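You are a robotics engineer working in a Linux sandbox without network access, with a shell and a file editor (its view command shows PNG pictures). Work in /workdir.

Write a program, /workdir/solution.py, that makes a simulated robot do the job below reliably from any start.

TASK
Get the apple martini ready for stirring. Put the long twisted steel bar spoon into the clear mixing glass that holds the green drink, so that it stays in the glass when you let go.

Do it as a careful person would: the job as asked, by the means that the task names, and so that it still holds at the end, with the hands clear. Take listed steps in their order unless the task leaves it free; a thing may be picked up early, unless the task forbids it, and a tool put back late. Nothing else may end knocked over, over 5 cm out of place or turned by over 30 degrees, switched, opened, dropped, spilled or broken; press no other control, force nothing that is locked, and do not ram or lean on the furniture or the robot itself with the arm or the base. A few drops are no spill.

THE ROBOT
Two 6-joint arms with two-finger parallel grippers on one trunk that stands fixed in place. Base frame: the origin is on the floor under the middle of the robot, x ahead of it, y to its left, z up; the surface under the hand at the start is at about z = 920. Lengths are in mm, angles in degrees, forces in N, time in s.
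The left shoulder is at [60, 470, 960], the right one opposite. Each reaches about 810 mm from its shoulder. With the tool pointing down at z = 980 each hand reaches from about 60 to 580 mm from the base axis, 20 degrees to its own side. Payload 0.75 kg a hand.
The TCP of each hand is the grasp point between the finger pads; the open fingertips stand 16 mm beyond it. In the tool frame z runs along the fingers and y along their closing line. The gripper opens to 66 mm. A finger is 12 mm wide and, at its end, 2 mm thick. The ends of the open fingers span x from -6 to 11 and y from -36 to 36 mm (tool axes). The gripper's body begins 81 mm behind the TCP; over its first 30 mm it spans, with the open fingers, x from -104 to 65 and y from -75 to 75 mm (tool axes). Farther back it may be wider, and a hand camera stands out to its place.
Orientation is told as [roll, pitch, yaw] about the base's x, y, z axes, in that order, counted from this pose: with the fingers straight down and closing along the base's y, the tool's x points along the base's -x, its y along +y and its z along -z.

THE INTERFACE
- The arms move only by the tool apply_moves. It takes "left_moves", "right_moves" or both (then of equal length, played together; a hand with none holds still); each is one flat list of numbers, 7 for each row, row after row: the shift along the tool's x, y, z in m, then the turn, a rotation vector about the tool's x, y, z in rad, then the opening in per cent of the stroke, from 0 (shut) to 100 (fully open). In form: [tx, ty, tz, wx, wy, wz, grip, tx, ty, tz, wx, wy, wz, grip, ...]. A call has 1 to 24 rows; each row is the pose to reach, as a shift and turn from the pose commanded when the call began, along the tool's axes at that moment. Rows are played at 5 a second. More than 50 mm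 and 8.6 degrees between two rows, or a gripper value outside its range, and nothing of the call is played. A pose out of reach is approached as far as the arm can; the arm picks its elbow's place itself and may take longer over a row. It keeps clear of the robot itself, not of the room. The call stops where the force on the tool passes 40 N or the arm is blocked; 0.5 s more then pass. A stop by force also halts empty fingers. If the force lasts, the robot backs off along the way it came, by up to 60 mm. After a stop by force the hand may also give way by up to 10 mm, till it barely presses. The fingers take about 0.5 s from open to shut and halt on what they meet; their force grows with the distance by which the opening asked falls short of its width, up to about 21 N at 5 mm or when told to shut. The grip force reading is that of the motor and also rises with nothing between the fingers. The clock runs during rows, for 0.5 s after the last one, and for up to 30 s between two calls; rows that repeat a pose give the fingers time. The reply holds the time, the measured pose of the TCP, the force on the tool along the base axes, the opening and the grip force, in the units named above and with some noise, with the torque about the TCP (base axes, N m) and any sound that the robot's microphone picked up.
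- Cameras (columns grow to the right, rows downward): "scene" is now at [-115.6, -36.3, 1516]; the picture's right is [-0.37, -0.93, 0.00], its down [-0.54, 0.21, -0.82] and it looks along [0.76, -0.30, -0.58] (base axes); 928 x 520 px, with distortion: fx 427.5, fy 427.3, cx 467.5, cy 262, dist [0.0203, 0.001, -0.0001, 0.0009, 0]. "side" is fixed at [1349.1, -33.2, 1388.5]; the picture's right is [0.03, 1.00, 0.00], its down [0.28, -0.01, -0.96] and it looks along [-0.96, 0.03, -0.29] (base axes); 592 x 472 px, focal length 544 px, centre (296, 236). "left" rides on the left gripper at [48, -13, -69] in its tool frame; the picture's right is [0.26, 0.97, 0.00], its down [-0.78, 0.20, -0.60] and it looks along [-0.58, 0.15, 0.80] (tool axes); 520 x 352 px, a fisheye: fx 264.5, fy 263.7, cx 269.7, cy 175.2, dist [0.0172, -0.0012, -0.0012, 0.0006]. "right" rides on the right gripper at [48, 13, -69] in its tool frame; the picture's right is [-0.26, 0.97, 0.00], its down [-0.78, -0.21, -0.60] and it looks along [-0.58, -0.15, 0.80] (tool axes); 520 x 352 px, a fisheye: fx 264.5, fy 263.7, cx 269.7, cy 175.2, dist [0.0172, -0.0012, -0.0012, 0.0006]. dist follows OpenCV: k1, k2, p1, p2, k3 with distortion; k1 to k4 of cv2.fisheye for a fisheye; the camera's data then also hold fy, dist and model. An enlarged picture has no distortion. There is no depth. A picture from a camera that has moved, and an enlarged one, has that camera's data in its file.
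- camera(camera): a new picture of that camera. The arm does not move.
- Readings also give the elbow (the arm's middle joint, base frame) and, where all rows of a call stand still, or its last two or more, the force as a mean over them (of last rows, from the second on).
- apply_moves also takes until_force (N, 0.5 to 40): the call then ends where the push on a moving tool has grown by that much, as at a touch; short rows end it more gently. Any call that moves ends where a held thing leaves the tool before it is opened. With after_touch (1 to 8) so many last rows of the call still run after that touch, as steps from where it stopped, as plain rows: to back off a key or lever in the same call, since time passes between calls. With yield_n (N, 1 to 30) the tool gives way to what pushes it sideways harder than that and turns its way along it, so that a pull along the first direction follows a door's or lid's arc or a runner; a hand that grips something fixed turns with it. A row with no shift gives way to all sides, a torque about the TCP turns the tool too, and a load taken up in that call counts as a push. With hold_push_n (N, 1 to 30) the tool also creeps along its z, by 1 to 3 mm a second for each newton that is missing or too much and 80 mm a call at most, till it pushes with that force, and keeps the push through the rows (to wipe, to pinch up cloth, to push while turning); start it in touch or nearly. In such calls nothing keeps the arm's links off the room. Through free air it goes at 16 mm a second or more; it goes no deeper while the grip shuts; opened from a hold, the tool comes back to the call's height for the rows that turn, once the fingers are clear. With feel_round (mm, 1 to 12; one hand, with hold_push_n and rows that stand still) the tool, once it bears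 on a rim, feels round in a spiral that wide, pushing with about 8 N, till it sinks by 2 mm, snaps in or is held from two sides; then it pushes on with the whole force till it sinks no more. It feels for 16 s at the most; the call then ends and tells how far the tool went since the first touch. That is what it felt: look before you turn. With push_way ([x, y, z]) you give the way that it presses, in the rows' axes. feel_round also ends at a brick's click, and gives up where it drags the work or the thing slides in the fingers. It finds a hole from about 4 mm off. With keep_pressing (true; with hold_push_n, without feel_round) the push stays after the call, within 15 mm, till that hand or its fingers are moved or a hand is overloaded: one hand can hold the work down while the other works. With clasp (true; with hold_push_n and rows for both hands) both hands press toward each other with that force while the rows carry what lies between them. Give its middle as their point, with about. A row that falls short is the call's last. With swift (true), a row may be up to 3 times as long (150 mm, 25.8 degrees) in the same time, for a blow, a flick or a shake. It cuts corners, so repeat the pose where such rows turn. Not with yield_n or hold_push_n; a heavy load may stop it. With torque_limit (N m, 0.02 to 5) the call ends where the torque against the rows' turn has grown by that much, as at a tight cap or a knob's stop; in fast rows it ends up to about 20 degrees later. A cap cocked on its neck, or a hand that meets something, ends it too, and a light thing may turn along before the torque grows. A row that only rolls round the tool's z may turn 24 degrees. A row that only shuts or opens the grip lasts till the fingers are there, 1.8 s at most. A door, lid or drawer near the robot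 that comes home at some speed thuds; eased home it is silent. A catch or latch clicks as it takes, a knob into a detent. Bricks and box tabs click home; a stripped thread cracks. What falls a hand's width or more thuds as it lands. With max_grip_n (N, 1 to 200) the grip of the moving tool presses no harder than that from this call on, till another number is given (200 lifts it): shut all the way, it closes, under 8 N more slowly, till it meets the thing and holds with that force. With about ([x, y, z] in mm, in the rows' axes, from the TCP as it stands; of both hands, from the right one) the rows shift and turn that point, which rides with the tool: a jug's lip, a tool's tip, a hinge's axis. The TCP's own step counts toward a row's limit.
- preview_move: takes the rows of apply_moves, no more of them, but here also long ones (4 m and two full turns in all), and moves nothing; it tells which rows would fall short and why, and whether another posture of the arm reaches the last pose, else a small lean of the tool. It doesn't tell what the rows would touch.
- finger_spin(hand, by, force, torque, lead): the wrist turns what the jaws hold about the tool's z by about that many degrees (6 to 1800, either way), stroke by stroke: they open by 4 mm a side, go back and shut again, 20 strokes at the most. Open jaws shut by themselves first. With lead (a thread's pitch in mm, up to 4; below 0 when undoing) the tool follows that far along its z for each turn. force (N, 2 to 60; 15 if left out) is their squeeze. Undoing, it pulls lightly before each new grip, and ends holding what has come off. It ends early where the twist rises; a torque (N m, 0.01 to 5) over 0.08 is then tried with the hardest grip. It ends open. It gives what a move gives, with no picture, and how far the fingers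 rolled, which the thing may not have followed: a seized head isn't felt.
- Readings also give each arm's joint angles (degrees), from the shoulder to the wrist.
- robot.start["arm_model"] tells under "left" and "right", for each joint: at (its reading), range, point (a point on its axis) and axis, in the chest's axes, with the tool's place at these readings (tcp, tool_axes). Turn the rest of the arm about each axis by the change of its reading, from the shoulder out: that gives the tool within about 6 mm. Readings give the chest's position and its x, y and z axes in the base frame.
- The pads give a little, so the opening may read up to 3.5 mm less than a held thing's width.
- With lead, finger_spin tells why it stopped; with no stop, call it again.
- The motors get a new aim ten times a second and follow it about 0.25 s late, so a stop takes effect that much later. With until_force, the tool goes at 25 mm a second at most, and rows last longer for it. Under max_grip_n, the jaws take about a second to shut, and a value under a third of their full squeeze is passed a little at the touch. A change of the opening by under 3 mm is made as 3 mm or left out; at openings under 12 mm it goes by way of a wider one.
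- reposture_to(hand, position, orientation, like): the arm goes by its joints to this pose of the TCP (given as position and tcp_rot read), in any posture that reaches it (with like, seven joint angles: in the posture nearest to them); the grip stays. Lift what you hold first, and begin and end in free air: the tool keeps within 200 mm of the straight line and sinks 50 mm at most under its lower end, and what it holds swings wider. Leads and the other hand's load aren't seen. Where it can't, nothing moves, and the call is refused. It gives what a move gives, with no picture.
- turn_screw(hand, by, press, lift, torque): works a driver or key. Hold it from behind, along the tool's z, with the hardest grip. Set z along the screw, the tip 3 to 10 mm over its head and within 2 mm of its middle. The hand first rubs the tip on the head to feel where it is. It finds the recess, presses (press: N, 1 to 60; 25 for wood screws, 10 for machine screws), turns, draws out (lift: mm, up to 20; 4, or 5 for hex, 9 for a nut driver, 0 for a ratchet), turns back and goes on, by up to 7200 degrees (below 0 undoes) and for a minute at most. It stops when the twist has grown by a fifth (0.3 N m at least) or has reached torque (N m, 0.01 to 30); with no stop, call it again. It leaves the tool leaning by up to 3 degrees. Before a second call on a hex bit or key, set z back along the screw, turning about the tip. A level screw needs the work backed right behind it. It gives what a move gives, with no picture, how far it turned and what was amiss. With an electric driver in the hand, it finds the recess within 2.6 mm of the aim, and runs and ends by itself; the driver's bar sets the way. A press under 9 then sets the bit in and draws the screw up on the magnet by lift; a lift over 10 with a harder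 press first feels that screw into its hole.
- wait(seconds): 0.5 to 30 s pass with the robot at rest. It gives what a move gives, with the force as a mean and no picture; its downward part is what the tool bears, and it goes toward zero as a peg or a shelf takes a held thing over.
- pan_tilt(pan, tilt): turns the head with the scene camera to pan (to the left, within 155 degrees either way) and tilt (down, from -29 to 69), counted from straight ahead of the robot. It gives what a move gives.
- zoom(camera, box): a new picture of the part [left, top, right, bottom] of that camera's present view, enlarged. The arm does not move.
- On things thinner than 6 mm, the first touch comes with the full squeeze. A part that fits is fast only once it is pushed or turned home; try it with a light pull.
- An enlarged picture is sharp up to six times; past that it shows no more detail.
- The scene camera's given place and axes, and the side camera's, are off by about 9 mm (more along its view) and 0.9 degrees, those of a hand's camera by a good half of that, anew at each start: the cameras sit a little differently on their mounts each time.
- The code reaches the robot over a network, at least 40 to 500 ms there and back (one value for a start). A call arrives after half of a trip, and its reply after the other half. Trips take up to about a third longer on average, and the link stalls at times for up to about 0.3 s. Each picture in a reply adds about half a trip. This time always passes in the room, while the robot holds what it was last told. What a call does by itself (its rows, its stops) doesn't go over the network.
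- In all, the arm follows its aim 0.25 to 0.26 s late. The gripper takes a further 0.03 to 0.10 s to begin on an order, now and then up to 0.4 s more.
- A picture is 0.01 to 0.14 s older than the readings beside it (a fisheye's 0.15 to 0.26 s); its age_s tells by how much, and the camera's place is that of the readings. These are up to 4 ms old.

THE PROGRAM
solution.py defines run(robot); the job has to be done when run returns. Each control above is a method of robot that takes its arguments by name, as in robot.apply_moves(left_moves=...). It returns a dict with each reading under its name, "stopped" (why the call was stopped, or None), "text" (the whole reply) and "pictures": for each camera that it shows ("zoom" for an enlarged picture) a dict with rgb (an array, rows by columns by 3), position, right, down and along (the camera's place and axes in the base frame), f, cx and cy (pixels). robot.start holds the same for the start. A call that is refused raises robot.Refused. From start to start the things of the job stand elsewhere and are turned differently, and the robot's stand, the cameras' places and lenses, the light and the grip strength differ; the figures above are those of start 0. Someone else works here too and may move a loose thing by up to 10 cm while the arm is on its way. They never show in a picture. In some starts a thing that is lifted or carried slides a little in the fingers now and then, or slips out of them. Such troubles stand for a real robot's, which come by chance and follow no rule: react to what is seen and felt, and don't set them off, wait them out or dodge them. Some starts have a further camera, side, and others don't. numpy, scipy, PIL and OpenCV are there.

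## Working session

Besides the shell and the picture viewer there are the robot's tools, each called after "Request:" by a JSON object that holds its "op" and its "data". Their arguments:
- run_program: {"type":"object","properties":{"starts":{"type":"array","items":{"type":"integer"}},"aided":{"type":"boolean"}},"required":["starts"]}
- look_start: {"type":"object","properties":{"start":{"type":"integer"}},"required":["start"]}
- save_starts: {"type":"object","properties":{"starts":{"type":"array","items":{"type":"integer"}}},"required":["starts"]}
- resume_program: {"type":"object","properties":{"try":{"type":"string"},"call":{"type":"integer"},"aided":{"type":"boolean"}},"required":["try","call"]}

Start 0 reads:
time: 0.0
left_position: [300.4, 469.7, 1158.2]
left_tcp_rot: [0.0, 0.4, 0.1]
left_force: [0.4, 0.0, 0.8]
left_moment: [0.01, 0.0, -0.02]
left_opening: 66.0
left_grasp_force: 0.1
left_joint angles: [0.1, -19.2, 0.0, 90.8, 0.0, 108.9, 0.1]
left_elbow: [17.0, 470.0, 1263.0]
right_position: [300.6, -470.3, 1157.9]
right_tcp_rot: [-0.1, 0.5, 0.0]
right_force: [0.6, 1.2, 0.3]
right_moment: [-0.02, -0.03, 0.0]
right_opening: 66.0
right_grasp_force: 0.1
right_joint angles: [0.0, -19.2, 0.0, 90.8, -0.1, 108.9, -0.1]
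right_elbow: [18.0, -470.1, 1263.1]
chest position: [-0.0, -0.2, 960.0]
chest axes: [[1.0, 0.0, 0.0], [0.0, 1.0, 0.0], [0.0, 0.0, 1.0]]
head pan, tilt: [-21.7, 35.3]
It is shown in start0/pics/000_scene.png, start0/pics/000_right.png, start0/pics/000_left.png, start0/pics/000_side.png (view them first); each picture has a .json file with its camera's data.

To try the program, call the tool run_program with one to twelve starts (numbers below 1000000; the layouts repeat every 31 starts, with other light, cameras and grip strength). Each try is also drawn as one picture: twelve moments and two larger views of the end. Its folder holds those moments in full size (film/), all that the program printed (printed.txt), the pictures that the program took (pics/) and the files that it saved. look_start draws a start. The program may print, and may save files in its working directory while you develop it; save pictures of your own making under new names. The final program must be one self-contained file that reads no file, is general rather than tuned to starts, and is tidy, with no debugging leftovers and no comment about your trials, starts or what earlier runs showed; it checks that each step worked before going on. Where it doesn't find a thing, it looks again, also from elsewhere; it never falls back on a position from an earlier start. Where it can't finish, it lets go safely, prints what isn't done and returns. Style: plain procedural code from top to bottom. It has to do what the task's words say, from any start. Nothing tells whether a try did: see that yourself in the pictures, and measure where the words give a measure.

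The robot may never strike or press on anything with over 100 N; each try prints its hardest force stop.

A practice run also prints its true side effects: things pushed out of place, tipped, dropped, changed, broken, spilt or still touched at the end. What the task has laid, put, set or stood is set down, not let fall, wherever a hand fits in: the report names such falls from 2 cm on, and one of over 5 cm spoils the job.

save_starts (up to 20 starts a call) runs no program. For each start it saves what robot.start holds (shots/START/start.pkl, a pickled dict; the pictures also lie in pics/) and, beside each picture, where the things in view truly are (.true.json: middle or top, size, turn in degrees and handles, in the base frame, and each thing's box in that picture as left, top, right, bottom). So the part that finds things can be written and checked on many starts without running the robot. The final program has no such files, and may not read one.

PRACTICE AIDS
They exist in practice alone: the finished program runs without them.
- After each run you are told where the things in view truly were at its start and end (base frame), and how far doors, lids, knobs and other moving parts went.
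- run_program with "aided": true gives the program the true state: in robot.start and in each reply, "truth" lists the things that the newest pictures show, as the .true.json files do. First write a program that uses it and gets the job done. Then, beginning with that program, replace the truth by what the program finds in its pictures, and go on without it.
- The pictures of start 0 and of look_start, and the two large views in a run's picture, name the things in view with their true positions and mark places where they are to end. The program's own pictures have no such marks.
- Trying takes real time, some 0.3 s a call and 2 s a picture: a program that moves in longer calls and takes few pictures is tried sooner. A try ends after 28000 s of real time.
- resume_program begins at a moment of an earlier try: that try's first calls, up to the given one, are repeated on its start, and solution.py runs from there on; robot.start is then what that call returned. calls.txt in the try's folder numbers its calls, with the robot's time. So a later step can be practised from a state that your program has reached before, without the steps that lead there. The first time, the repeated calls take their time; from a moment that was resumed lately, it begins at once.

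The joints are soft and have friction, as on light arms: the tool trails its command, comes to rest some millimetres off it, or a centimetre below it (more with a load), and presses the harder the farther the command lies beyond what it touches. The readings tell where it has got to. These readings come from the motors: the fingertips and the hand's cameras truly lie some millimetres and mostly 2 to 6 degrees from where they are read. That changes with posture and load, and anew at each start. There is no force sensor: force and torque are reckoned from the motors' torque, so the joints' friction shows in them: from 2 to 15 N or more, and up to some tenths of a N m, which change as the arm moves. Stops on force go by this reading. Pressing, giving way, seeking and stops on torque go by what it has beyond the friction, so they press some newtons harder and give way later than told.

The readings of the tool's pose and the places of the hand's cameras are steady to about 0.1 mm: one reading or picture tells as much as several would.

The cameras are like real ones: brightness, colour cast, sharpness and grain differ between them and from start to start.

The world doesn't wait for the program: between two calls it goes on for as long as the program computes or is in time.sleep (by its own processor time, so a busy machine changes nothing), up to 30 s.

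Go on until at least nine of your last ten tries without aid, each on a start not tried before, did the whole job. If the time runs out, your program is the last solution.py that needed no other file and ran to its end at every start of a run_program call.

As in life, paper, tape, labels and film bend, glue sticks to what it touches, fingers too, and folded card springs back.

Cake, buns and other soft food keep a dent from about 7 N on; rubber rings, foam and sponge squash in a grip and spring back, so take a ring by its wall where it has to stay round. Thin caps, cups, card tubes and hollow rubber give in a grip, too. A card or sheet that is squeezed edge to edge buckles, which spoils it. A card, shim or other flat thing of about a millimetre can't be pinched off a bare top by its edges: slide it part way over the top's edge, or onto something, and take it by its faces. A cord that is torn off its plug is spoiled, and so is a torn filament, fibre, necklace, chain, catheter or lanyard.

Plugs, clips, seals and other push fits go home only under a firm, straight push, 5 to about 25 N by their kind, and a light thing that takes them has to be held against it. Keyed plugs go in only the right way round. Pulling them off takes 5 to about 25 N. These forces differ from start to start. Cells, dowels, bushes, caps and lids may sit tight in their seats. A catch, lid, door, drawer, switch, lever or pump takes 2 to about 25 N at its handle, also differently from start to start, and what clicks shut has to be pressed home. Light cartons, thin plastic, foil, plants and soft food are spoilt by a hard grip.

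```bash
cd /workdir; ls -laR . | head -60; for f in start0/pics/*.json; do echo $f; cat $f; echo; done; nproc; python3 -c "import cv2, scipy, numpy; print(cv2.__version__, scipy.__version__, numpy.__version__)"
```

```text
.:
total 16
drwxr-xr-x  4 agent agent 4096 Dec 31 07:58 .
drwxr-xr-x 22 root  root  4096 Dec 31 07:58 ..
drwxr-xr-x  2 agent agent 4096 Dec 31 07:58 pics
drwxr-xr-x  3 agent agent 4096 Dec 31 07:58 start0

./pics:
total 8
drwxr-xr-x 2 agent agent 4096 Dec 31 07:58 .
drwxr-xr-x 4 agent agent 4096 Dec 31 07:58 ..

./start0:
total 12
drwxr-xr-x 3 agent agent 4096 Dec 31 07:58 .
drwxr-xr-x 4 agent agent 4096 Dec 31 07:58 ..
drwxr-xr-x 2 agent agent 4096 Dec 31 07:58 pics

./start0/pics:
total 1636
drwxr-xr-x 2 agent agent   4096 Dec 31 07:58 .
drwxr-xr-x 3 agent agent   4096 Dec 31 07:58 ..
-rw-r--r-- 1 agent agent    273 Jan  1  1970 000_left.json
-rw-r--r-- 1 agent agent 278858 Jan  1  1970 000_left.png
-rw-r--r-- 1 agent agent    276 Jan  1  1970 000_right.json
-rw-r--r-- 1 agent agent 252983 Jan  1  1970 000_right.png
-rw-r--r-- 1 agent agent    275 Jan  1  1970 000_scene.json
-rw-r--r-- 1 agent agent 740355 Jan  1  1970 000_scene.png
-rw-r--r-- 1 agent agent    195 Jan  1  1970 000_side.json
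-rw-r--r-- 1 agent agent 368954 Jan  1  1970 000_side.png
start0/pics/000_left.json
{"position": [252.0, 457.1, 1228.1], "right": [-0.2573, 0.9664, 0.0036], "down": [0.7799, 0.2053, 0.5913], "along": [0.5706, 0.1549, -0.8064], "f": 264.5, "cx": 269.7, "cy": 175.2, "fy": 263.7, "dist": [0.0172, -0.0012, -0.0012, 0.0006], "model": "fisheye", "age_s": 0.236}
start0/pics/000_right.json
{"position": [254.3, -457.2, 1227.1], "right": [0.2556, 0.9667, -0.0022], "down": [0.7813, -0.2052, 0.5895], "along": [0.5695, -0.1524, -0.8077], "f": 264.5, "cx": 269.7, "cy": 175.2, "fy": 263.7, "dist": [0.0172, -0.0012, -0.0012, 0.0006], "model": "fisheye", "age_s": 0.175}
start0/pics/000_scene.json
{"position": [-115.6, -36.3, 1516.0], "right": [-0.3691, -0.9294, 0.0], "down": [-0.5367, 0.2131, -0.8164], "along": [0.7588, -0.3013, -0.5775], "f": 427.5, "cx": 467.5, "cy": 262.0, "fy": 427.3, "dist": [0.0203, 0.001, -0.0001, 0.0009, 0], "model": "radial", "age_s": 0.055}
start0/pics/000_side.json
{"position": [1349.1, -33.2, 1388.5], "right": [0.0288, 0.9996, 0.0], "down": [0.285, -0.0082, -0.9585], "along": [-0.9581, 0.0276, -0.2851], "f": 543.7, "cx": 296.0, "cy": 236.0, "age_s": 0.054}
2
4.12.0 1.16.1 2.3.5
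```

View /workdir/start0/pics/000_scene.png

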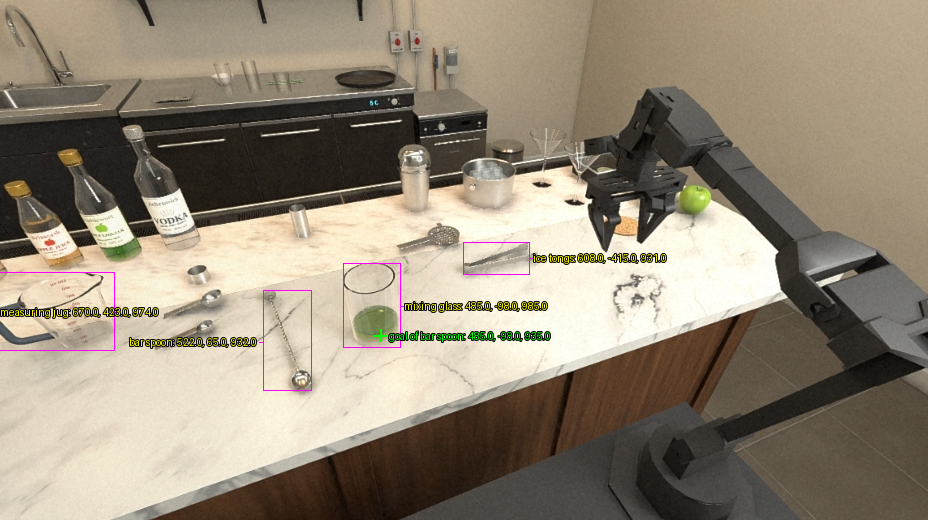

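View /workdir/start0/pics/000_right.png

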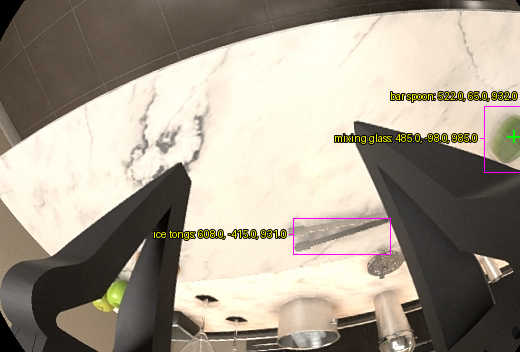

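View /workdir/start0/pics/000_left.png

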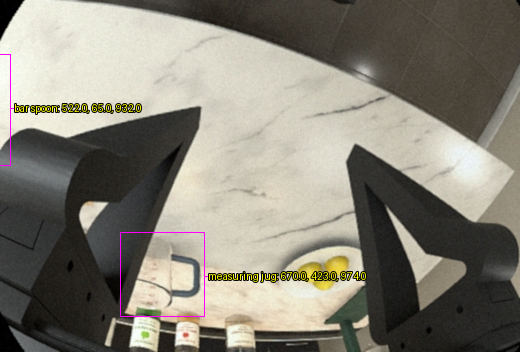

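View /workdir/start0/pics/000_side.png

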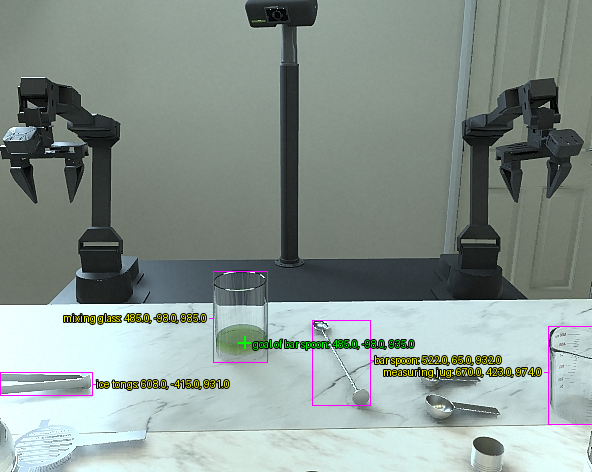

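Request:
{"op": "save_starts", "data": {"starts": [0,1,2,3,4,5,6,7,8,9,10,11,12,13,14,15,16,17,18,19]}}

```text
shots/0: start.pkl, pics/000_scene.true.json, pics/000_right.true.json, pics/000_left.true.json, pics/000_side.true.json
shots/1: start.pkl, pics/000_scene.true.json, pics/000_right.true.json, pics/000_left.true.json, pics/000_side.true.json
shots/2: start.pkl, pics/000_scene.true.json, pics/000_right.true.json, pics/000_left.true.json, pics/000_side.true.json
shots/3: start.pkl, pics/000_scene.true.json, pics/000_right.true.json, pics/000_left.true.json, pics/000_side.true.json
shots/4: start.pkl, pics/000_scene.true.json, pics/000_right.true.json, pics/000_left.true.json, pics/000_side.true.json
shots/5: start.pkl, pics/000_scene.true.json, pics/000_right.true.json, pics/000_left.true.json, pics/000_side.true.json
shots/6: start.pkl, pics/000_scene.true.json, pics/000_right.true.json, pics/000_left.true.json, pics/000_side.true.json
shots/7: start.pkl, pics/000_scene.true.json, pics/000_right.true.json, pics/000_left.true.json, pics/000_side.true.json
shots/8: start.pkl, pics/000_scene.true.json, pics/000_right.true.json, pics/000_left.true.json, pics/000_side.true.json
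shots/9: start.pkl, pics/000_scene.true.json, pics/000_right.true.json, pics/000_left.true.json, pics/000_side.true.json
shots/10: start.pkl, pics/000_scene.true.json, pics/000_right.true.json, pics/000_left.true.json, pics/000_side.true.json
shots/11: start.pkl, pics/000_scene.true.json, pics/000_right.true.json, pics/000_left.true.json, pics/000_side.true.json
shots/12: start.pkl, pics/000_scene.true.json, pics/000_right.true.json, pics/000_left.true.json, pics/000_side.true.json
shots/13: start.pkl, pics/000_scene.true.json, pics/000_right.true.json, pics/000_left.true.json, pics/000_side.true.json
shots/14: start.pkl, pics/000_scene.true.json, pics/000_right.true.json, pics/000_left.true.json, pics/000_side.true.json
shots/15: start.pkl, pics/000_scene.true.json, pics/000_right.true.json, pics/000_left.true.json, pics/000_side.true.json
shots/16: start.pkl, pics/000_scene.true.json, pics/000_right.true.json, pics/000_left.true.json, pics/000_side.true.json
shots/17: start.pkl, pics/000_scene.true.json, pics/000_right.true.json, pics/000_left.true.json, pics/000_side.true.json
shots/18: start.pkl, pics/000_scene.true.json, pics/000_right.true.json, pics/000_left.true.json, pics/000_side.true.json
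shots/19: start.pkl, pics/000_scene.true.json, pics/000_right.true.json, pics/000_left.true.json, pics/000_side.true.json
```

```bash
cd /workdir; ls -R shots/0; cat shots/0/pics/000_scene.true.json; echo; python3 -c "
import pickle
d=pickle.load(open('shots/0/start.pkl','rb'))
for k,v in d.items():
    if k=='pictures':
        for c,p in v.items(): print(c,{a:(b.shape if a=='rgb' else b) for a,b in p.items()})
    else: print(k,repr(v))
"
```

```text
shots/0:
pics
start.pkl

shots/0/pics:
000_left.json
000_left.png
000_left.true.json
000_right.json
000_right.png
000_right.true.json
000_scene.json
000_scene.png
000_scene.true.json
000_side.json
000_side.png
000_side.true.json
{"time_s": 0.0, "things": [{"name": "bar spoon", "centre": [522.0, 65.0, 932.0], "size": [274.0, 28.0, 26.0], "yaw": -171.0, "tilt": 0, "foot_top_z": [918.0, 946.0], "box": [263, 290, 311, 390]}, {"name": "mixing glass", "centre": [485.0, -98.0, 985.0], "size": [90.0, 88.0, 130.0], "yaw": 115.0, "tilt": 0, "foot_top_z": [920.0, 1050.0], "box": [343, 263, 400, 347]}, {"name": "ice tongs", "centre": [608.0, -415.0, 931.0], "size": [184.0, 31.0, 22.0], "yaw": -87.0, "tilt": 0, "foot_top_z": [920.0, 942.0], "handles": [[599.0, -402.0, 931.0]], "box": [463, 242, 529, 274]}, {"name": "measuring jug", "centre": [670.0, 423.0, 974.0], "size": [149.0, 99.0, 108.0], "yaw": -78.0, "tilt": 0, "foot_top_z": [920.0, 1028.0], "box": [-13, 272, 114, 350]}]}
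stopped None
text 'time: 0.0\nleft_position: [300.4, 469.7, 1158.2]\nleft_tcp_rot: [0.0, 0.4, 0.1]\nleft_force: [0.4, 0.0, 0.8]\nleft_moment: [0.01, 0.0, -0.02]\nleft_opening: 66.0\nleft_grasp_force: 0.1\nleft_joint angles: [0.1, -19.2, 0.0, 90.8, 0.0, 108.9, 0.1]\nleft_elbow: [17.0, 470.0, 1263.0]\nright_position: [300.6, -470.3, 1157.9]\nright_tcp_rot: [-0.1, 0.5, 0.0]\nright_force: [0.6, 1.2, 0.3]\nright_moment: [-0.02, -0.03, 0.0]\nright_opening: 66.0\nright_grasp_force: 0.1\nright_joint angles: [0.0, -19.2, 0.0, 90.8, -0.1, 108.9, -0.1]\nright_elbow: [18.0, -470.1, 1263.1]\nchest position: [-0.0, -0.2, 960.0]\nchest axes: [[1.0, 0.0, 0.0], [0.0, 1.0, 0.0], [0.0, 0.0, 1.0]]\nhead pan, tilt: [-21.7, 35.3]'
time 0.0
left_position [300.4, 469.7, 1158.2]
left_tcp_rot [0.0, 0.4, 0.1]
left_force [0.4, 0.0, 0.8]
left_moment [0.01, 0.0, -0.02]
left_opening 66.0
left_grasp_force 0.1
left_joint angles [0.1, -19.2, 0.0, 90.8, 0.0, 108.9, 0.1]
left_elbow [17.0, 470.0, 1263.0]
right_position [300.6, -470.3, 1157.9]
right_tcp_rot [-0.1, 0.5, 0.0]
right_force [0.6, 1.2, 0.3]
right_moment [-0.02, -0.03, 0.0]
right_opening 66.0
right_grasp_force 0.1
right_joint angles [0.0, -19.2, 0.0, 90.8, -0.1, 108.9, -0.1]
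right_elbow [18.0, -470.1, 1263.1]
chest position [-0.0, -0.2, 960.0]
chest axes [[1.0, 0.0, 0.0], [0.0, 1.0, 0.0], [0.0, 0.0, 1.0]]
head pan, tilt [-21.7, 35.3]
scene {'position': array([-115.6,  -36.3, 1516. ]), 'right': array([-0.3691, -0.9294,  0.    ]), 'down': array([-0.5367,  0.2131, -0.8164]), 'along': array([ 0.7588, -0.3013, -0.5775]), 'f': 427.5, 'cx': 467.5, 'cy': 262.0, 'fy': 427.3, 'dist': array([ 0.0203,  0.001 , -0.0001,  0.0009,  0.    ]), 'model': 'radial', 'age_s': 0.055, 'rgb': (520, 928, 3)}
right {'position': array([ 254.3, -457.2, 1227.1]), 'right': array([ 0.2556,  0.9667, -0.0022]), 'down': array([ 0.7813, -0.2052,  0.5895]), 'along': array([ 0.5695, -0.1524, -0.8077]), 'f': 264.5, 'cx': 269.7, 'cy': 175.2, 'fy': 263.7, 'dist': array([ 0.0172, -0.0012, -0.0012,  0.0006]), 'model': 'fisheye', 'age_s': 0.175, 'rgb': (352, 520, 3)}
left {'position': array([ 252. ,  457.1, 1228.1]), 'right': array([-0.2573,  0.9664,  0.0036]), 'down': array([0.7799, 0.2053, 0.5913]), 'along': array([ 0.5706,  0.1549, -0.8064]), 'f': 264.5, 'cx': 269.7, 'cy': 175.2, 'fy': 263.7, 'dist': array([ 0.0172, -0.0012, -0.0012,  0.0006]), 'model': 'fisheye', 'age_s': 0.236, 'rgb': (352, 520, 3)}
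side {'position': array([1349.1,  -33.2, 1388.5]), 'right': array([0.0288, 0.9996, 0.    ]), 'down': array([ 0.285 , -0.0082, -0.9585]), 'along': array([-0.9581,  0.0276, -0.2851]), 'f': 543.7, 'cx': 296.0, 'cy': 236.0, 'age_s': 0.054, 'rgb': (472, 592, 3)}
arm_model {'left': {'at': [0.09, -19.24, 0.0, 90.77, -0.04, 108.93, 0.09], 'range': [[-175.0, 175.0], [-104.0, 70.0], [0.0, 0.0], [2.0, 178.0], [-175.0, 175.0], [-105.0, 126.0], [-175.0, 175.0]], 'point': [[60.0, 470.0, -48.1], [60.0, 470.0, 0.0], [60.0, 470.0, 0.0], [17.3, 470.1, 302.9], [207.0, 469.8, 366.2], [301.9, 469.6, 397.9], [301.1, 469.7, 293.2]], 'axis': [[0.0, 0.0, -1.0], [0.0015, 1.0, 0.0], [0.0, 0.0, 0.0], [0.0015, 1.0, 0.0], [-0.9485, 0.0014, -0.3169], [0.0013, 1.0, 0.0006], [0.0079, -0.0006, 1.0]], 'slides': [False, False, False, False, False, False, False], 'tcp': [300.4, 469.8, 198.2], 'tool_axes': [[-1.0, -0.0011, 0.0071], [-0.0011, 1.0, 0.0007], [-0.0071, 0.0006, -1.0]]}, 'right': {'at': [-0.02, -19.2, 0.0, 90.82, -0.06, 108.92, -0.08], 'range': [[-175.0, 175.0], [-104.0, 70.0], [0.0, 0.0], [2.0, 178.0], [-175.0, 175.0], [-105.0, 126.0], [-175.0, 175.0]], 'point': [[60.0, -470.0, -48.0], [60.0, -470.0, 0.0], [60.0, -470.0, 0.0], [17.6, -470.0, 302.9], [207.4, -470.1, 365.9], [302.3, -470.1, 397.5], [301.3, -470.2, 292.7]], 'axis': [[0.0, 0.0, 1.0], [0.0004, 1.0, 0.0], [0.0, 0.0, 0.0], [0.0004, 1.0, 0.0], [0.949, -0.0004, 0.3152], [0.0007, 1.0, -0.001], [-0.0095, -0.001, -1.0]], 'slides': [False, False, False, False, False, False, False], 'tcp': [300.5, -470.3, 197.7], 'tool_axes': [[-1.0, 0.0002, 0.0087], [0.0002, 1.0, -0.001], [-0.0087, -0.001, -1.0]]}}
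```

```bash
cd /workdir; python3 -c "
import pickle,json
for s in range(20):
    d=pickle.load(open(f'shots/{s}/start.pkl','rb'))
    t=json.load(open(f'shots/{s}/pics/000_scene.true.json'))
    print(s,list(d['pictures']),d['left_position'],d['right_position'],d.get('chest position'),d.get('head pan, tilt'),d['pictures']['scene']['position'])
    for x in (t if isinstance(t,list) else t.get('things',t)): print('   ',x)
"
```

```text
0 ['scene', 'right', 'left', 'side'] [300.4, 469.7, 1158.2] [300.6, -470.3, 1157.9] [-0.0, -0.2, 960.0] [-21.7, 35.3] [-115.6  -36.3 1516. ]
    {'name': 'bar spoon', 'centre': [522.0, 65.0, 932.0], 'size': [274.0, 28.0, 26.0], 'yaw': -171.0, 'tilt': 0, 'foot_top_z': [918.0, 946.0], 'box': [263, 290, 311, 390]}
    {'name': 'mixing glass', 'centre': [485.0, -98.0, 985.0], 'size': [90.0, 88.0, 130.0], 'yaw': 115.0, 'tilt': 0, 'foot_top_z': [920.0, 1050.0], 'box': [343, 263, 400, 347]}
    {'name': 'ice tongs', 'centre': [608.0, -415.0, 931.0], 'size': [184.0, 31.0, 22.0], 'yaw': -87.0, 'tilt': 0, 'foot_top_z': [920.0, 942.0], 'handles': [[599.0, -402.0, 931.0]], 'box': [463, 242, 529, 274]}
    {'name': 'measuring jug', 'centre': [670.0, 423.0, 974.0], 'size': [149.0, 99.0, 108.0], 'yaw': -78.0, 'tilt': 0, 'foot_top_z': [920.0, 1028.0], 'box': [-13, 272, 114, 350]}
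1 ['scene', 'right', 'left', 'side'] [300.5, 470.4, 1158.3] [300.4, -469.6, 1158.1] [-0.3, 0.0, 960.0] [16.7, 44.9] [-120.4   26.  1500.1]
    {'name': 'bar spoon', 'centre': [330.0, 132.0, 932.0], 'size': [274.0, 28.0, 26.0], 'yaw': -82.0, 'tilt': 0, 'foot_top_z': [918.0, 946.0], 'box': [417, 296, 566, 329]}
    {'name': 'mixing glass', 'centre': [474.0, -115.0, 985.0], 'size': [90.0, 88.0, 130.0], 'yaw': -47.0, 'tilt': 0, 'foot_top_z': [920.0, 1050.0], 'box': [606, 227, 678, 308]}
    {'name': 'ice tongs', 'centre': [558.0, -415.0, 931.0], 'size': [184.0, 31.0, 22.0], 'yaw': -87.0, 'tilt': 0, 'foot_top_z': [920.0, 942.0], 'handles': [[549.0, -402.0, 931.0]], 'box': [739, 280, 850, 300]}
    {'name': 'measuring jug', 'centre': [620.0, 423.0, 974.0], 'size': [149.0, 99.0, 108.0], 'yaw': -78.0, 'tilt': 0, 'foot_top_z': [920.0, 1028.0], 'box': [374, 154, 440, 212]}
    {'name': 'measuring teaspoon', 'centre': [549.0, 235.0, 923.0], 'size': [99.0, 27.0, 15.0], 'yaw': -81.0, 'tilt': 9, 'foot_top_z': [908.0, 938.0], 'box': [449, 227, 492, 237]}
2 ['scene', 'right', 'left', 'side'] [300.8, 470.6, 1157.8] [300.3, -470.2, 1158.4] [0.0, -0.0, 960.0] [4.5, 37.1] [-110.2    7.6 1513. ]
    {'name': 'bar spoon', 'centre': [405.0, -95.0, 932.0], 'size': [274.0, 28.0, 26.0], 'yaw': -175.0, 'tilt': 0, 'foot_top_z': [918.0, 946.0], 'box': [520, 287, 551, 395]}
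    {'name': 'mixing glass', 'centre': [456.0, 59.0, 985.0], 'size': [90.0, 88.0, 130.0], 'yaw': -176.0, 'tilt': 0, 'foot_top_z': [920.0, 1050.0], 'box': [439, 260, 484, 332]}
    {'name': 'ice tongs', 'centre': [608.0, -415.0, 931.0], 'size': [184.0, 31.0, 22.0], 'yaw': -87.0, 'tilt': 0, 'foot_top_z': [920.0, 942.0], 'handles': [[599.0, -402.0, 931.0]], 'box': [620, 272, 695, 286]}
    {'name': 'measuring jug', 'centre': [670.0, 423.0, 974.0], 'size': [149.0, 99.0, 108.0], 'yaw': -78.0, 'tilt': 0, 'foot_top_z': [920.0, 1028.0], 'box': [303, 211, 363, 263]}
3 ['scene', 'right', 'left', 'side'] [300.5, 470.5, 1158.0] [300.6, -470.1, 1158.0] [-0.1, 0.1, 960.0] [13.7, 32.5] [-109.8   23.7 1520.8]
    {'name': 'bar spoon', 'centre': [492.0, -131.0, 932.0], 'size': [274.0, 28.0, 26.0], 'yaw': 138.0, 'tilt': 0, 'foot_top_z': [918.0, 946.0], 'box': [556, 321, 645, 383]}
    {'name': 'mixing glass', 'centre': [520.0, 58.0, 985.0], 'size': [90.0, 88.0, 130.0], 'yaw': -51.0, 'tilt': 0, 'foot_top_z': [920.0, 1050.0], 'box': [499, 276, 542, 344]}
    {'name': 'ice tongs', 'centre': [608.0, -365.0, 931.0], 'size': [184.0, 31.0, 22.0], 'yaw': -87.0, 'tilt': 0, 'foot_top_z': [920.0, 942.0], 'handles': [[599.0, -352.0, 931.0]], 'box': [661, 324, 749, 337]}
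    {'name': 'measuring jug', 'centre': [670.0, 473.0, 974.0], 'size': [149.0, 99.0, 108.0], 'yaw': -78.0, 'tilt': 0, 'foot_top_z': [920.0, 1028.0], 'box': [356, 234, 411, 281]}
    {'name': 'measuring teaspoon', 'centre': [599.0, 285.0, 923.0], 'size': [99.0, 27.0, 15.0], 'yaw': -81.0, 'tilt': 9, 'foot_top_z': [908.0, 938.0], 'box': [419, 290, 455, 299]}
4 ['scene', 'right', 'left', 'side'] [300.0, 470.2, 1157.9] [300.1, -470.4, 1158.5] [-0.1, -0.1, 960.0] [6.2, 52.0] [-124.6    9.  1489.4]
    {'name': 'bar spoon', 'centre': [357.0, 69.0, 932.0], 'size': [274.0, 28.0, 26.0], 'yaw': 174.0, 'tilt': 0, 'foot_top_z': [918.0, 946.0], 'box': [447, 206, 482, 304]}
    {'name': 'mixing glass', 'centre': [430.0, -85.0, 985.0], 'size': [90.0, 88.0, 130.0], 'yaw': 38.0, 'tilt': 0, 'foot_top_z': [920.0, 1050.0], 'box': [516, 177, 567, 249]}
    {'name': 'ice tongs', 'centre': [558.0, -365.0, 931.0], 'size': [184.0, 31.0, 22.0], 'yaw': -87.0, 'tilt': 0, 'foot_top_z': [920.0, 942.0], 'handles': [[549.0, -352.0, 931.0]], 'box': [609, 196, 687, 209]}
    {'name': 'measuring jug', 'centre': [620.0, 473.0, 974.0], 'size': [149.0, 99.0, 108.0], 'yaw': -78.0, 'tilt': 0, 'foot_top_z': [920.0, 1028.0], 'box': [292, 127, 354, 181]}
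    {'name': 'measuring teaspoon', 'centre': [549.0, 285.0, 923.0], 'size': [99.0, 27.0, 15.0], 'yaw': -81.0, 'tilt': 9, 'foot_top_z': [908.0, 938.0], 'box': [373, 185, 410, 196]}
5 ['scene', 'right', 'left', 'side'] [300.0, 470.4, 1157.7] [300.9, -470.1, 1158.2] [-0.2, -0.0, 960.0] [2.2, 47.5] [-119.2    3.4 1496.1]
    {'name': 'bar spoon', 'centre': [435.0, 101.0, 932.0], 'size': [274.0, 28.0, 26.0], 'yaw': -133.0, 'tilt': 0, 'foot_top_z': [918.0, 946.0], 'box': [382, 213, 478, 292]}
    {'name': 'mixing glass', 'centre': [519.0, -86.0, 985.0], 'size': [90.0, 88.0, 130.0], 'yaw': -165.0, 'tilt': 0, 'foot_top_z': [920.0, 1050.0], 'box': [498, 166, 549, 244]}
    {'name': 'ice tongs', 'centre': [658.0, -465.0, 931.0], 'size': [184.0, 31.0, 22.0], 'yaw': -87.0, 'tilt': 0, 'foot_top_z': [920.0, 942.0], 'handles': [[649.0, -452.0, 931.0]], 'box': [638, 182, 716, 198]}
6 ['scene', 'right', 'left', 'side'] [300.1, 469.6, 1157.8] [300.3, -469.8, 1158.4] [-0.0, -0.0, 959.9] [11.5, 47.6] [-121.    17.4 1496. ]
    {'name': 'bar spoon', 'centre': [426.0, 191.0, 932.0], 'size': [274.0, 28.0, 26.0], 'yaw': -75.0, 'tilt': 0, 'foot_top_z': [918.0, 946.0], 'box': [357, 234, 507, 248]}
    {'name': 'mixing glass', 'centre': [548.0, 108.0, 985.0], 'size': [90.0, 88.0, 130.0], 'yaw': 179.0, 'tilt': 0, 'foot_top_z': [920.0, 1050.0], 'box': [468, 140, 518, 223]}
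    {'name': 'ice tongs', 'centre': [658.0, -415.0, 931.0], 'size': [184.0, 31.0, 22.0], 'yaw': -87.0, 'tilt': 0, 'foot_top_z': [920.0, 942.0], 'handles': [[649.0, -402.0, 931.0]], 'box': [707, 199, 809, 213]}
7 ['scene', 'right', 'left', 'side'] [300.1, 469.9, 1157.9] [300.6, -469.8, 1158.2] [-0.0, 0.0, 960.0] [16.0, 44.6] [-119.8   25.  1500.6]
    {'name': 'bar spoon', 'centre': [429.0, 169.0, 932.0], 'size': [274.0, 28.0, 26.0], 'yaw': -112.0, 'tilt': 0, 'foot_top_z': [918.0, 946.0], 'box': [414, 224, 532, 296]}
    {'name': 'mixing glass', 'centre': [461.0, -88.0, 985.0], 'size': [90.0, 88.0, 130.0], 'yaw': -120.0, 'tilt': 0, 'foot_top_z': [920.0, 1050.0], 'box': [584, 208, 656, 296]}
    {'name': 'ice tongs', 'centre': [558.0, -365.0, 931.0], 'size': [184.0, 31.0, 22.0], 'yaw': -87.0, 'tilt': 0, 'foot_top_z': [920.0, 942.0], 'handles': [[549.0, -352.0, 931.0]], 'box': [710, 256, 822, 274]}
    {'name': 'measuring jug', 'centre': [620.0, 473.0, 974.0], 'size': [149.0, 99.0, 108.0], 'yaw': -78.0, 'tilt': 0, 'foot_top_z': [920.0, 1028.0], 'box': [329, 132, 399, 193]}
    {'name': 'measuring teaspoon', 'centre': [549.0, 285.0, 923.0], 'size': [99.0, 27.0, 15.0], 'yaw': -81.0, 'tilt': 9, 'foot_top_z': [908.0, 938.0], 'box': [411, 208, 455, 219]}
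8 ['scene', 'right', 'left', 'side'] [300.7, 469.8, 1158.1] [300.5, -470.1, 1158.5] [-0.0, -0.0, 960.0] [-18.6, 50.4] [-126.6  -27.  1491.8]
    {'name': 'bar spoon', 'centre': [414.0, -44.0, 932.0], 'size': [274.0, 28.0, 26.0], 'yaw': -111.0, 'tilt': 0, 'foot_top_z': [918.0, 946.0], 'box': [330, 231, 459, 248]}
    {'name': 'mixing glass', 'centre': [571.0, 35.0, 985.0], 'size': [90.0, 88.0, 130.0], 'yaw': 36.0, 'tilt': 0, 'foot_top_z': [920.0, 1050.0], 'box': [312, 145, 370, 217]}
    {'name': 'ice tongs', 'centre': [658.0, -415.0, 931.0], 'size': [184.0, 31.0, 22.0], 'yaw': -87.0, 'tilt': 0, 'foot_top_z': [920.0, 942.0], 'handles': [[649.0, -402.0, 931.0]], 'box': [482, 133, 540, 159]}
9 ['scene', 'right', 'left', 'side'] [300.6, 470.2, 1157.9] [300.8, -469.5, 1157.9] [0.0, -0.2, 960.1] [-1.7, 40.5] [-112.7   -2.8 1507.2]
    {'name': 'bar spoon', 'centre': [323.0, 209.0, 932.0], 'size': [274.0, 28.0, 26.0], 'yaw': -74.0, 'tilt': 0, 'foot_top_z': [918.0, 946.0], 'box': [273, 322, 424, 368]}
    {'name': 'mixing glass', 'centre': [404.0, -58.0, 985.0], 'size': [90.0, 88.0, 130.0], 'yaw': 89.0, 'tilt': 0, 'foot_top_z': [920.0, 1050.0], 'box': [470, 250, 519, 328]}
    {'name': 'ice tongs', 'centre': [608.0, -365.0, 931.0], 'size': [184.0, 31.0, 22.0], 'yaw': -87.0, 'tilt': 0, 'foot_top_z': [920.0, 942.0], 'handles': [[599.0, -352.0, 931.0]], 'box': [573, 236, 644, 254]}
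    {'name': 'measuring jug', 'centre': [670.0, 473.0, 974.0], 'size': [149.0, 99.0, 108.0], 'yaw': -78.0, 'tilt': 0, 'foot_top_z': [920.0, 1028.0], 'box': [235, 190, 304, 245]}
    {'name': 'measuring teaspoon', 'centre': [599.0, 285.0, 923.0], 'size': [99.0, 27.0, 15.0], 'yaw': -81.0, 'tilt': 9, 'foot_top_z': [908.0, 938.0], 'box': [325, 244, 366, 259]}
10 ['scene', 'right', 'left', 'side'] [300.0, 469.7, 1158.1] [301.0, -470.4, 1157.7] [0.2, 0.0, 960.1] [-1.2, 42.8] [-114.6   -2.  1503.5]
    {'name': 'bar spoon', 'centre': [360.0, -201.0, 932.0], 'size': [274.0, 28.0, 26.0], 'yaw': 124.0, 'tilt': 0, 'foot_top_z': [918.0, 946.0], 'box': [510, 274, 618, 346]}
    {'name': 'mixing glass', 'centre': [451.0, 35.0, 985.0], 'size': [90.0, 88.0, 130.0], 'yaw': 59.0, 'tilt': 0, 'foot_top_z': [920.0, 1050.0], 'box': [421, 218, 468, 294]}
    {'name': 'ice tongs', 'centre': [558.0, -465.0, 931.0], 'size': [184.0, 31.0, 22.0], 'yaw': -87.0, 'tilt': 0, 'foot_top_z': [920.0, 942.0], 'handles': [[549.0, -452.0, 931.0]], 'box': [624, 234, 702, 252]}
    {'name': 'measuring jug', 'centre': [620.0, 373.0, 974.0], 'size': [149.0, 99.0, 108.0], 'yaw': -78.0, 'tilt': 0, 'foot_top_z': [920.0, 1028.0], 'box': [269, 180, 339, 238]}
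    {'name': 'lemon half', 'centre': [615.0, 676.0, 932.0], 'size': [56.0, 56.0, 11.0], 'yaw': -90.0, 'tilt': 0, 'foot_top_z': [926.0, 937.0], 'box': [170, 220, 198, 236]}
    {'name': 'lemon half', 'centre': [585.0, 727.0, 932.0], 'size': [56.0, 56.0, 11.0], 'yaw': 50.0, 'tilt': 0, 'foot_top_z': [926.0, 937.0], 'box': [158, 228, 170, 243]}
11 ['scene', 'right', 'left', 'side'] [300.3, 470.3, 1157.5] [300.2, -469.6, 1158.1] [-0.0, -0.0, 959.9] [2.3, 40.2] [-112.4    3.9 1507.8]
    {'name': 'bar spoon', 'centre': [514.0, -198.0, 932.0], 'size': [274.0, 28.0, 26.0], 'yaw': 90.0, 'tilt': 0, 'foot_top_z': [918.0, 946.0], 'box': [513, 279, 626, 293]}
    {'name': 'mixing glass', 'centre': [376.0, -30.0, 985.0], 'size': [90.0, 88.0, 130.0], 'yaw': -144.0, 'tilt': 0, 'foot_top_z': [920.0, 1050.0], 'box': [465, 269, 516, 350]}
    {'name': 'ice tongs', 'centre': [608.0, -415.0, 931.0], 'size': [184.0, 31.0, 22.0], 'yaw': -87.0, 'tilt': 0, 'foot_top_z': [920.0, 942.0], 'handles': [[599.0, -402.0, 931.0]], 'box': [608, 255, 683, 269]}
    {'name': 'measuring jug', 'centre': [670.0, 423.0, 974.0], 'size': [149.0, 99.0, 108.0], 'yaw': -78.0, 'tilt': 0, 'foot_top_z': [920.0, 1028.0], 'box': [274, 190, 340, 245]}
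12 ['scene', 'right', 'left', 'side'] [300.8, 470.0, 1158.0] [300.4, -470.2, 1158.2] [-0.1, -0.1, 960.0] [20.7, 43.4] [-121.    32.6 1502.6]
    {'name': 'bar spoon', 'centre': [488.0, 154.0, 932.0], 'size': [274.0, 28.0, 26.0], 'yaw': -176.0, 'tilt': 0, 'foot_top_z': [918.0, 946.0], 'box': [492, 223, 523, 300]}
    {'name': 'mixing glass', 'centre': [418.0, 38.0, 985.0], 'size': [90.0, 88.0, 130.0], 'yaw': -69.0, 'tilt': 0, 'foot_top_z': [920.0, 1050.0], 'box': [530, 237, 583, 307]}
    {'name': 'ice tongs', 'centre': [608.0, -365.0, 931.0], 'size': [184.0, 31.0, 22.0], 'yaw': -87.0, 'tilt': 0, 'foot_top_z': [920.0, 942.0], 'handles': [[599.0, -352.0, 931.0]], 'box': [692, 265, 786, 283]}
    {'name': 'measuring jug', 'centre': [670.0, 473.0, 974.0], 'size': [149.0, 99.0, 108.0], 'yaw': -78.0, 'tilt': 0, 'foot_top_z': [920.0, 1028.0], 'box': [399, 162, 451, 208]}
    {'name': 'measuring teaspoon', 'centre': [599.0, 285.0, 923.0], 'size': [99.0, 27.0, 15.0], 'yaw': -81.0, 'tilt': 9, 'foot_top_z': [908.0, 938.0], 'box': [457, 220, 491, 228]}
13 ['scene', 'right', 'left', 'side'] [300.1, 469.7, 1158.2] [262.3, -326.4, 1238.3] [-0.1, -0.0, 959.9] [-13.7, 49.7] [-123.9  -20.3 1492.7]
    {'name': 'bar spoon', 'centre': [343.0, -232.0, 932.0], 'size': [274.0, 28.0, 26.0], 'yaw': 73.0, 'tilt': 0, 'foot_top_z': [918.0, 946.0], 'box': [438, 245, 580, 262]}
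    {'name': 'mixing glass', 'centre': [499.0, -141.0, 985.0], 'size': [90.0, 88.0, 130.0], 'yaw': -119.0, 'tilt': 0, 'foot_top_z': [920.0, 1050.0], 'box': [419, 148, 467, 225]}
    {'name': 'measuring jug', 'centre': [670.0, 423.0, 974.0], 'size': [149.0, 99.0, 108.0], 'yaw': -78.0, 'tilt': 0, 'foot_top_z': [920.0, 1028.0], 'box': [111, 142, 209, 209]}
14 ['scene', 'right', 'left', 'side'] [300.4, 469.4, 1157.6] [300.4, -470.0, 1158.5] [-0.1, -0.0, 960.0] [-34.0, 41.1] [-129.1  -52.6 1506.4]
    {'name': 'bar spoon', 'centre': [314.0, -115.0, 932.0], 'size': [274.0, 28.0, 26.0], 'yaw': 97.0, 'tilt': 0, 'foot_top_z': [918.0, 946.0], 'box': [323, 304, 437, 382]}
    {'name': 'mixing glass', 'centre': [540.0, -139.0, 985.0], 'size': [90.0, 88.0, 130.0], 'yaw': 135.0, 'tilt': 0, 'foot_top_z': [920.0, 1050.0], 'box': [328, 233, 378, 293]}
    {'name': 'ice tongs', 'centre': [608.0, -415.0, 931.0], 'size': [184.0, 31.0, 22.0], 'yaw': -87.0, 'tilt': 0, 'foot_top_z': [920.0, 942.0], 'handles': [[599.0, -402.0, 931.0]], 'box': [411, 217, 458, 248]}
    {'name': 'measuring jug', 'centre': [670.0, 423.0, 974.0], 'size': [149.0, 99.0, 108.0], 'yaw': -78.0, 'tilt': 0, 'foot_top_z': [920.0, 1028.0], 'box': [-5, 295, 128, 366]}
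15 ['scene', 'right', 'left', 'side'] [300.3, 470.5, 1157.9] [300.4, -470.4, 1158.5] [0.1, 0.1, 960.1] [-7.9, 42.5] [-115.2  -12.8 1504. ]
    {'name': 'bar spoon', 'centre': [306.0, -87.0, 932.0], 'size': [274.0, 28.0, 26.0], 'yaw': 92.0, 'tilt': 0, 'foot_top_z': [918.0, 946.0], 'box': [391, 319, 560, 359]}
    {'name': 'mixing glass', 'centre': [412.0, -3.0, 985.0], 'size': [90.0, 88.0, 130.0], 'yaw': -6.0, 'tilt': 0, 'foot_top_z': [920.0, 1050.0], 'box': [386, 229, 446, 319]}
    {'name': 'ice tongs', 'centre': [558.0, -365.0, 931.0], 'size': [184.0, 31.0, 22.0], 'yaw': -87.0, 'tilt': 0, 'foot_top_z': [920.0, 942.0], 'handles': [[549.0, -352.0, 931.0]], 'box': [547, 215, 628, 243]}
    {'name': 'measuring jug', 'centre': [620.0, 473.0, 974.0], 'size': [149.0, 99.0, 108.0], 'yaw': -78.0, 'tilt': 0, 'foot_top_z': [920.0, 1028.0], 'box': [112, 190, 212, 260]}
    {'name': 'measuring teaspoon', 'centre': [549.0, 285.0, 923.0], 'size': [99.0, 27.0, 15.0], 'yaw': -81.0, 'tilt': 9, 'foot_top_z': [908.0, 938.0], 'box': [242, 251, 293, 273]}
16 ['scene', 'right', 'left', 'side'] [300.9, 469.7, 1158.0] [284.3, -307.6, 1237.4] [-0.1, 0.1, 960.1] [-7.1, 38.1] [-111.4  -12.  1511.3]
    {'name': 'bar spoon', 'centre': [366.0, -326.0, 932.0], 'size': [274.0, 28.0, 26.0], 'yaw': 120.0, 'tilt': 0, 'foot_top_z': [918.0, 946.0], 'box': [546, 292, 656, 373]}
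    {'name': 'mixing glass', 'centre': [432.0, -48.0, 985.0], 'size': [90.0, 88.0, 130.0], 'yaw': 171.0, 'tilt': 0, 'foot_top_z': [920.0, 1050.0], 'box': [413, 251, 468, 341]}
    {'name': 'measuring jug', 'centre': [620.0, 373.0, 974.0], 'size': [149.0, 99.0, 108.0], 'yaw': -78.0, 'tilt': 0, 'foot_top_z': [920.0, 1028.0], 'box': [171, 215, 261, 286]}
    {'name': 'ice tongs', 'centre': [558.0, -465.0, 931.0], 'size': [184.0, 31.0, 22.0], 'yaw': -87.0, 'tilt': 0, 'foot_top_z': [920.0, 942.0], 'handles': [[549.0, -452.0, 931.0]], 'box': [592, 245, 670, 271]}
    {'name': 'lemon half', 'centre': [615.0, 675.0, 932.0], 'size': [56.0, 56.0, 11.0], 'yaw': -90.0, 'tilt': 0, 'foot_top_z': [926.0, 937.0], 'box': [41, 277, 79, 299]}
    {'name': 'lemon half', 'centre': [585.0, 727.0, 932.0], 'size': [56.0, 56.0, 11.0], 'yaw': 50.0, 'tilt': 0, 'foot_top_z': [926.0, 937.0], 'box': [20, 290, 40, 311]}
17 ['scene', 'right', 'left', 'side'] [300.4, 470.0, 1158.1] [300.7, -470.4, 1158.4] [-0.0, -0.0, 960.1] [-14.8, 39.1] [-114.6  -24.3 1509.6]
    {'name': 'bar spoon', 'centre': [536.0, -199.0, 932.0], 'size': [274.0, 28.0, 26.0], 'yaw': -171.0, 'tilt': 0, 'foot_top_z': [918.0, 946.0], 'box': [445, 240, 506, 324]}
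    {'name': 'mixing glass', 'centre': [500.0, 2.0, 985.0], 'size': [90.0, 88.0, 130.0], 'yaw': -22.0, 'tilt': 0, 'foot_top_z': [920.0, 1050.0], 'box': [346, 246, 403, 327]}
    {'name': 'ice tongs', 'centre': [608.0, -465.0, 931.0], 'size': [184.0, 31.0, 22.0], 'yaw': -87.0, 'tilt': 0, 'foot_top_z': [920.0, 942.0], 'handles': [[599.0, -452.0, 931.0]], 'box': [538, 229, 604, 256]}
    {'name': 'measuring jug', 'centre': [670.0, 373.0, 974.0], 'size': [149.0, 99.0, 108.0], 'yaw': -78.0, 'tilt': 0, 'foot_top_z': [920.0, 1028.0], 'box': [136, 230, 229, 297]}
18 ['scene', 'right', 'left', 'side'] [300.3, 470.7, 1158.3] [300.3, -469.9, 1157.8] [-0.0, 0.1, 960.0] [-2.5, 33.5] [-107.6   -4.3 1519.1]
    {'name': 'bar spoon', 'centre': [517.0, -115.0, 932.0], 'size': [274.0, 28.0, 26.0], 'yaw': 166.0, 'tilt': 0, 'foot_top_z': [918.0, 946.0], 'box': [494, 288, 519, 378]}
    {'name': 'mixing glass', 'centre': [465.0, 54.0, 985.0], 'size': [90.0, 88.0, 130.0], 'yaw': -30.0, 'tilt': 0, 'foot_top_z': [920.0, 1050.0], 'box': [404, 291, 452, 368]}
    {'name': 'ice tongs', 'centre': [608.0, -365.0, 931.0], 'size': [184.0, 31.0, 22.0], 'yaw': -87.0, 'tilt': 0, 'foot_top_z': [920.0, 942.0], 'handles': [[599.0, -352.0, 931.0]], 'box': [567, 290, 638, 309]}
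    {'name': 'measuring jug', 'centre': [670.0, 473.0, 974.0], 'size': [149.0, 99.0, 108.0], 'yaw': -78.0, 'tilt': 0, 'foot_top_z': [920.0, 1028.0], 'box': [224, 251, 295, 307]}
    {'name': 'measuring teaspoon', 'centre': [599.0, 285.0, 923.0], 'size': [99.0, 27.0, 15.0], 'yaw': -81.0, 'tilt': 9, 'foot_top_z': [908.0, 938.0], 'box': [315, 305, 357, 320]}
19 ['scene', 'right', 'left', 'side'] [300.4, 470.2, 1158.5] [300.6, -470.1, 1158.1] [-0.0, 0.2, 960.1] [-7.6, 41.0] [-113.9  -12.4 1506.4]
    {'name': 'bar spoon', 'centre': [504.0, -164.0, 932.0], 'size': [274.0, 28.0, 26.0], 'yaw': 133.0, 'tilt': 0, 'foot_top_z': [918.0, 946.0], 'box': [456, 236, 532, 305]}
    {'name': 'mixing glass', 'centre': [466.0, 61.0, 985.0], 'size': [90.0, 88.0, 130.0], 'yaw': -51.0, 'tilt': 0, 'foot_top_z': [920.0, 1050.0], 'box': [368, 233, 419, 308]}
    {'name': 'ice tongs', 'centre': [608.0, -465.0, 931.0], 'size': [184.0, 31.0, 22.0], 'yaw': -87.0, 'tilt': 0, 'foot_top_z': [920.0, 942.0], 'handles': [[599.0, -452.0, 931.0]], 'box': [569, 223, 633, 244]}
    {'name': 'measuring jug', 'centre': [670.0, 373.0, 974.0], 'size': [149.0, 99.0, 108.0], 'yaw': -78.0, 'tilt': 0, 'foot_top_z': [920.0, 1028.0], 'box': [229, 198, 301, 255]}
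```

Request:
{"op": "save_starts", "data": {"starts": [20,21,22,23,24,25,26,27,28,29,30]}}

```text
shots/20: start.pkl, pics/000_scene.true.json, pics/000_right.true.json, pics/000_left.true.json, pics/000_side.true.json
shots/21: start.pkl, pics/000_scene.true.json, pics/000_right.true.json, pics/000_left.true.json, pics/000_side.true.json
shots/22: start.pkl, pics/000_scene.true.json, pics/000_right.true.json, pics/000_left.true.json, pics/000_side.true.json
shots/23: start.pkl, pics/000_scene.true.json, pics/000_right.true.json, pics/000_left.true.json, pics/000_side.true.json
shots/24: start.pkl, pics/000_scene.true.json, pics/000_right.true.json, pics/000_left.true.json, pics/000_side.true.json
shots/25: start.pkl, pics/000_scene.true.json, pics/000_right.true.json, pics/000_left.true.json, pics/000_side.true.json
shots/26: start.pkl, pics/000_scene.true.json, pics/000_right.true.json, pics/000_left.true.json, pics/000_side.true.json
shots/27: start.pkl, pics/000_scene.true.json, pics/000_right.true.json, pics/000_left.true.json, pics/000_side.true.json
shots/28: start.pkl, pics/000_scene.true.json, pics/000_right.true.json, pics/000_left.true.json, pics/000_side.true.json
shots/29: start.pkl, pics/000_scene.true.json, pics/000_right.true.json, pics/000_left.true.json, pics/000_side.true.json
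shots/30: start.pkl, pics/000_scene.true.json, pics/000_right.true.json, pics/000_left.true.json, pics/000_side.true.json
```

```bash
cd /workdir; mkdir -p v; python3 -c "
import pickle,json,cv2,numpy as np
for k,ss in enumerate([range(1,7),range(7,13),range(13,19)]):
    ims=[pickle.load(open(f'shots/{s}/start.pkl','rb'))['pictures']['scene']['rgb'] for s in ss]
    m=np.vstack([np.hstack(ims[i:i+2]) for i in (0,2,4)])
    cv2.imwrite(f'v/m{k}.png',m[...,::-1])
"
```

```text
(no output)
```

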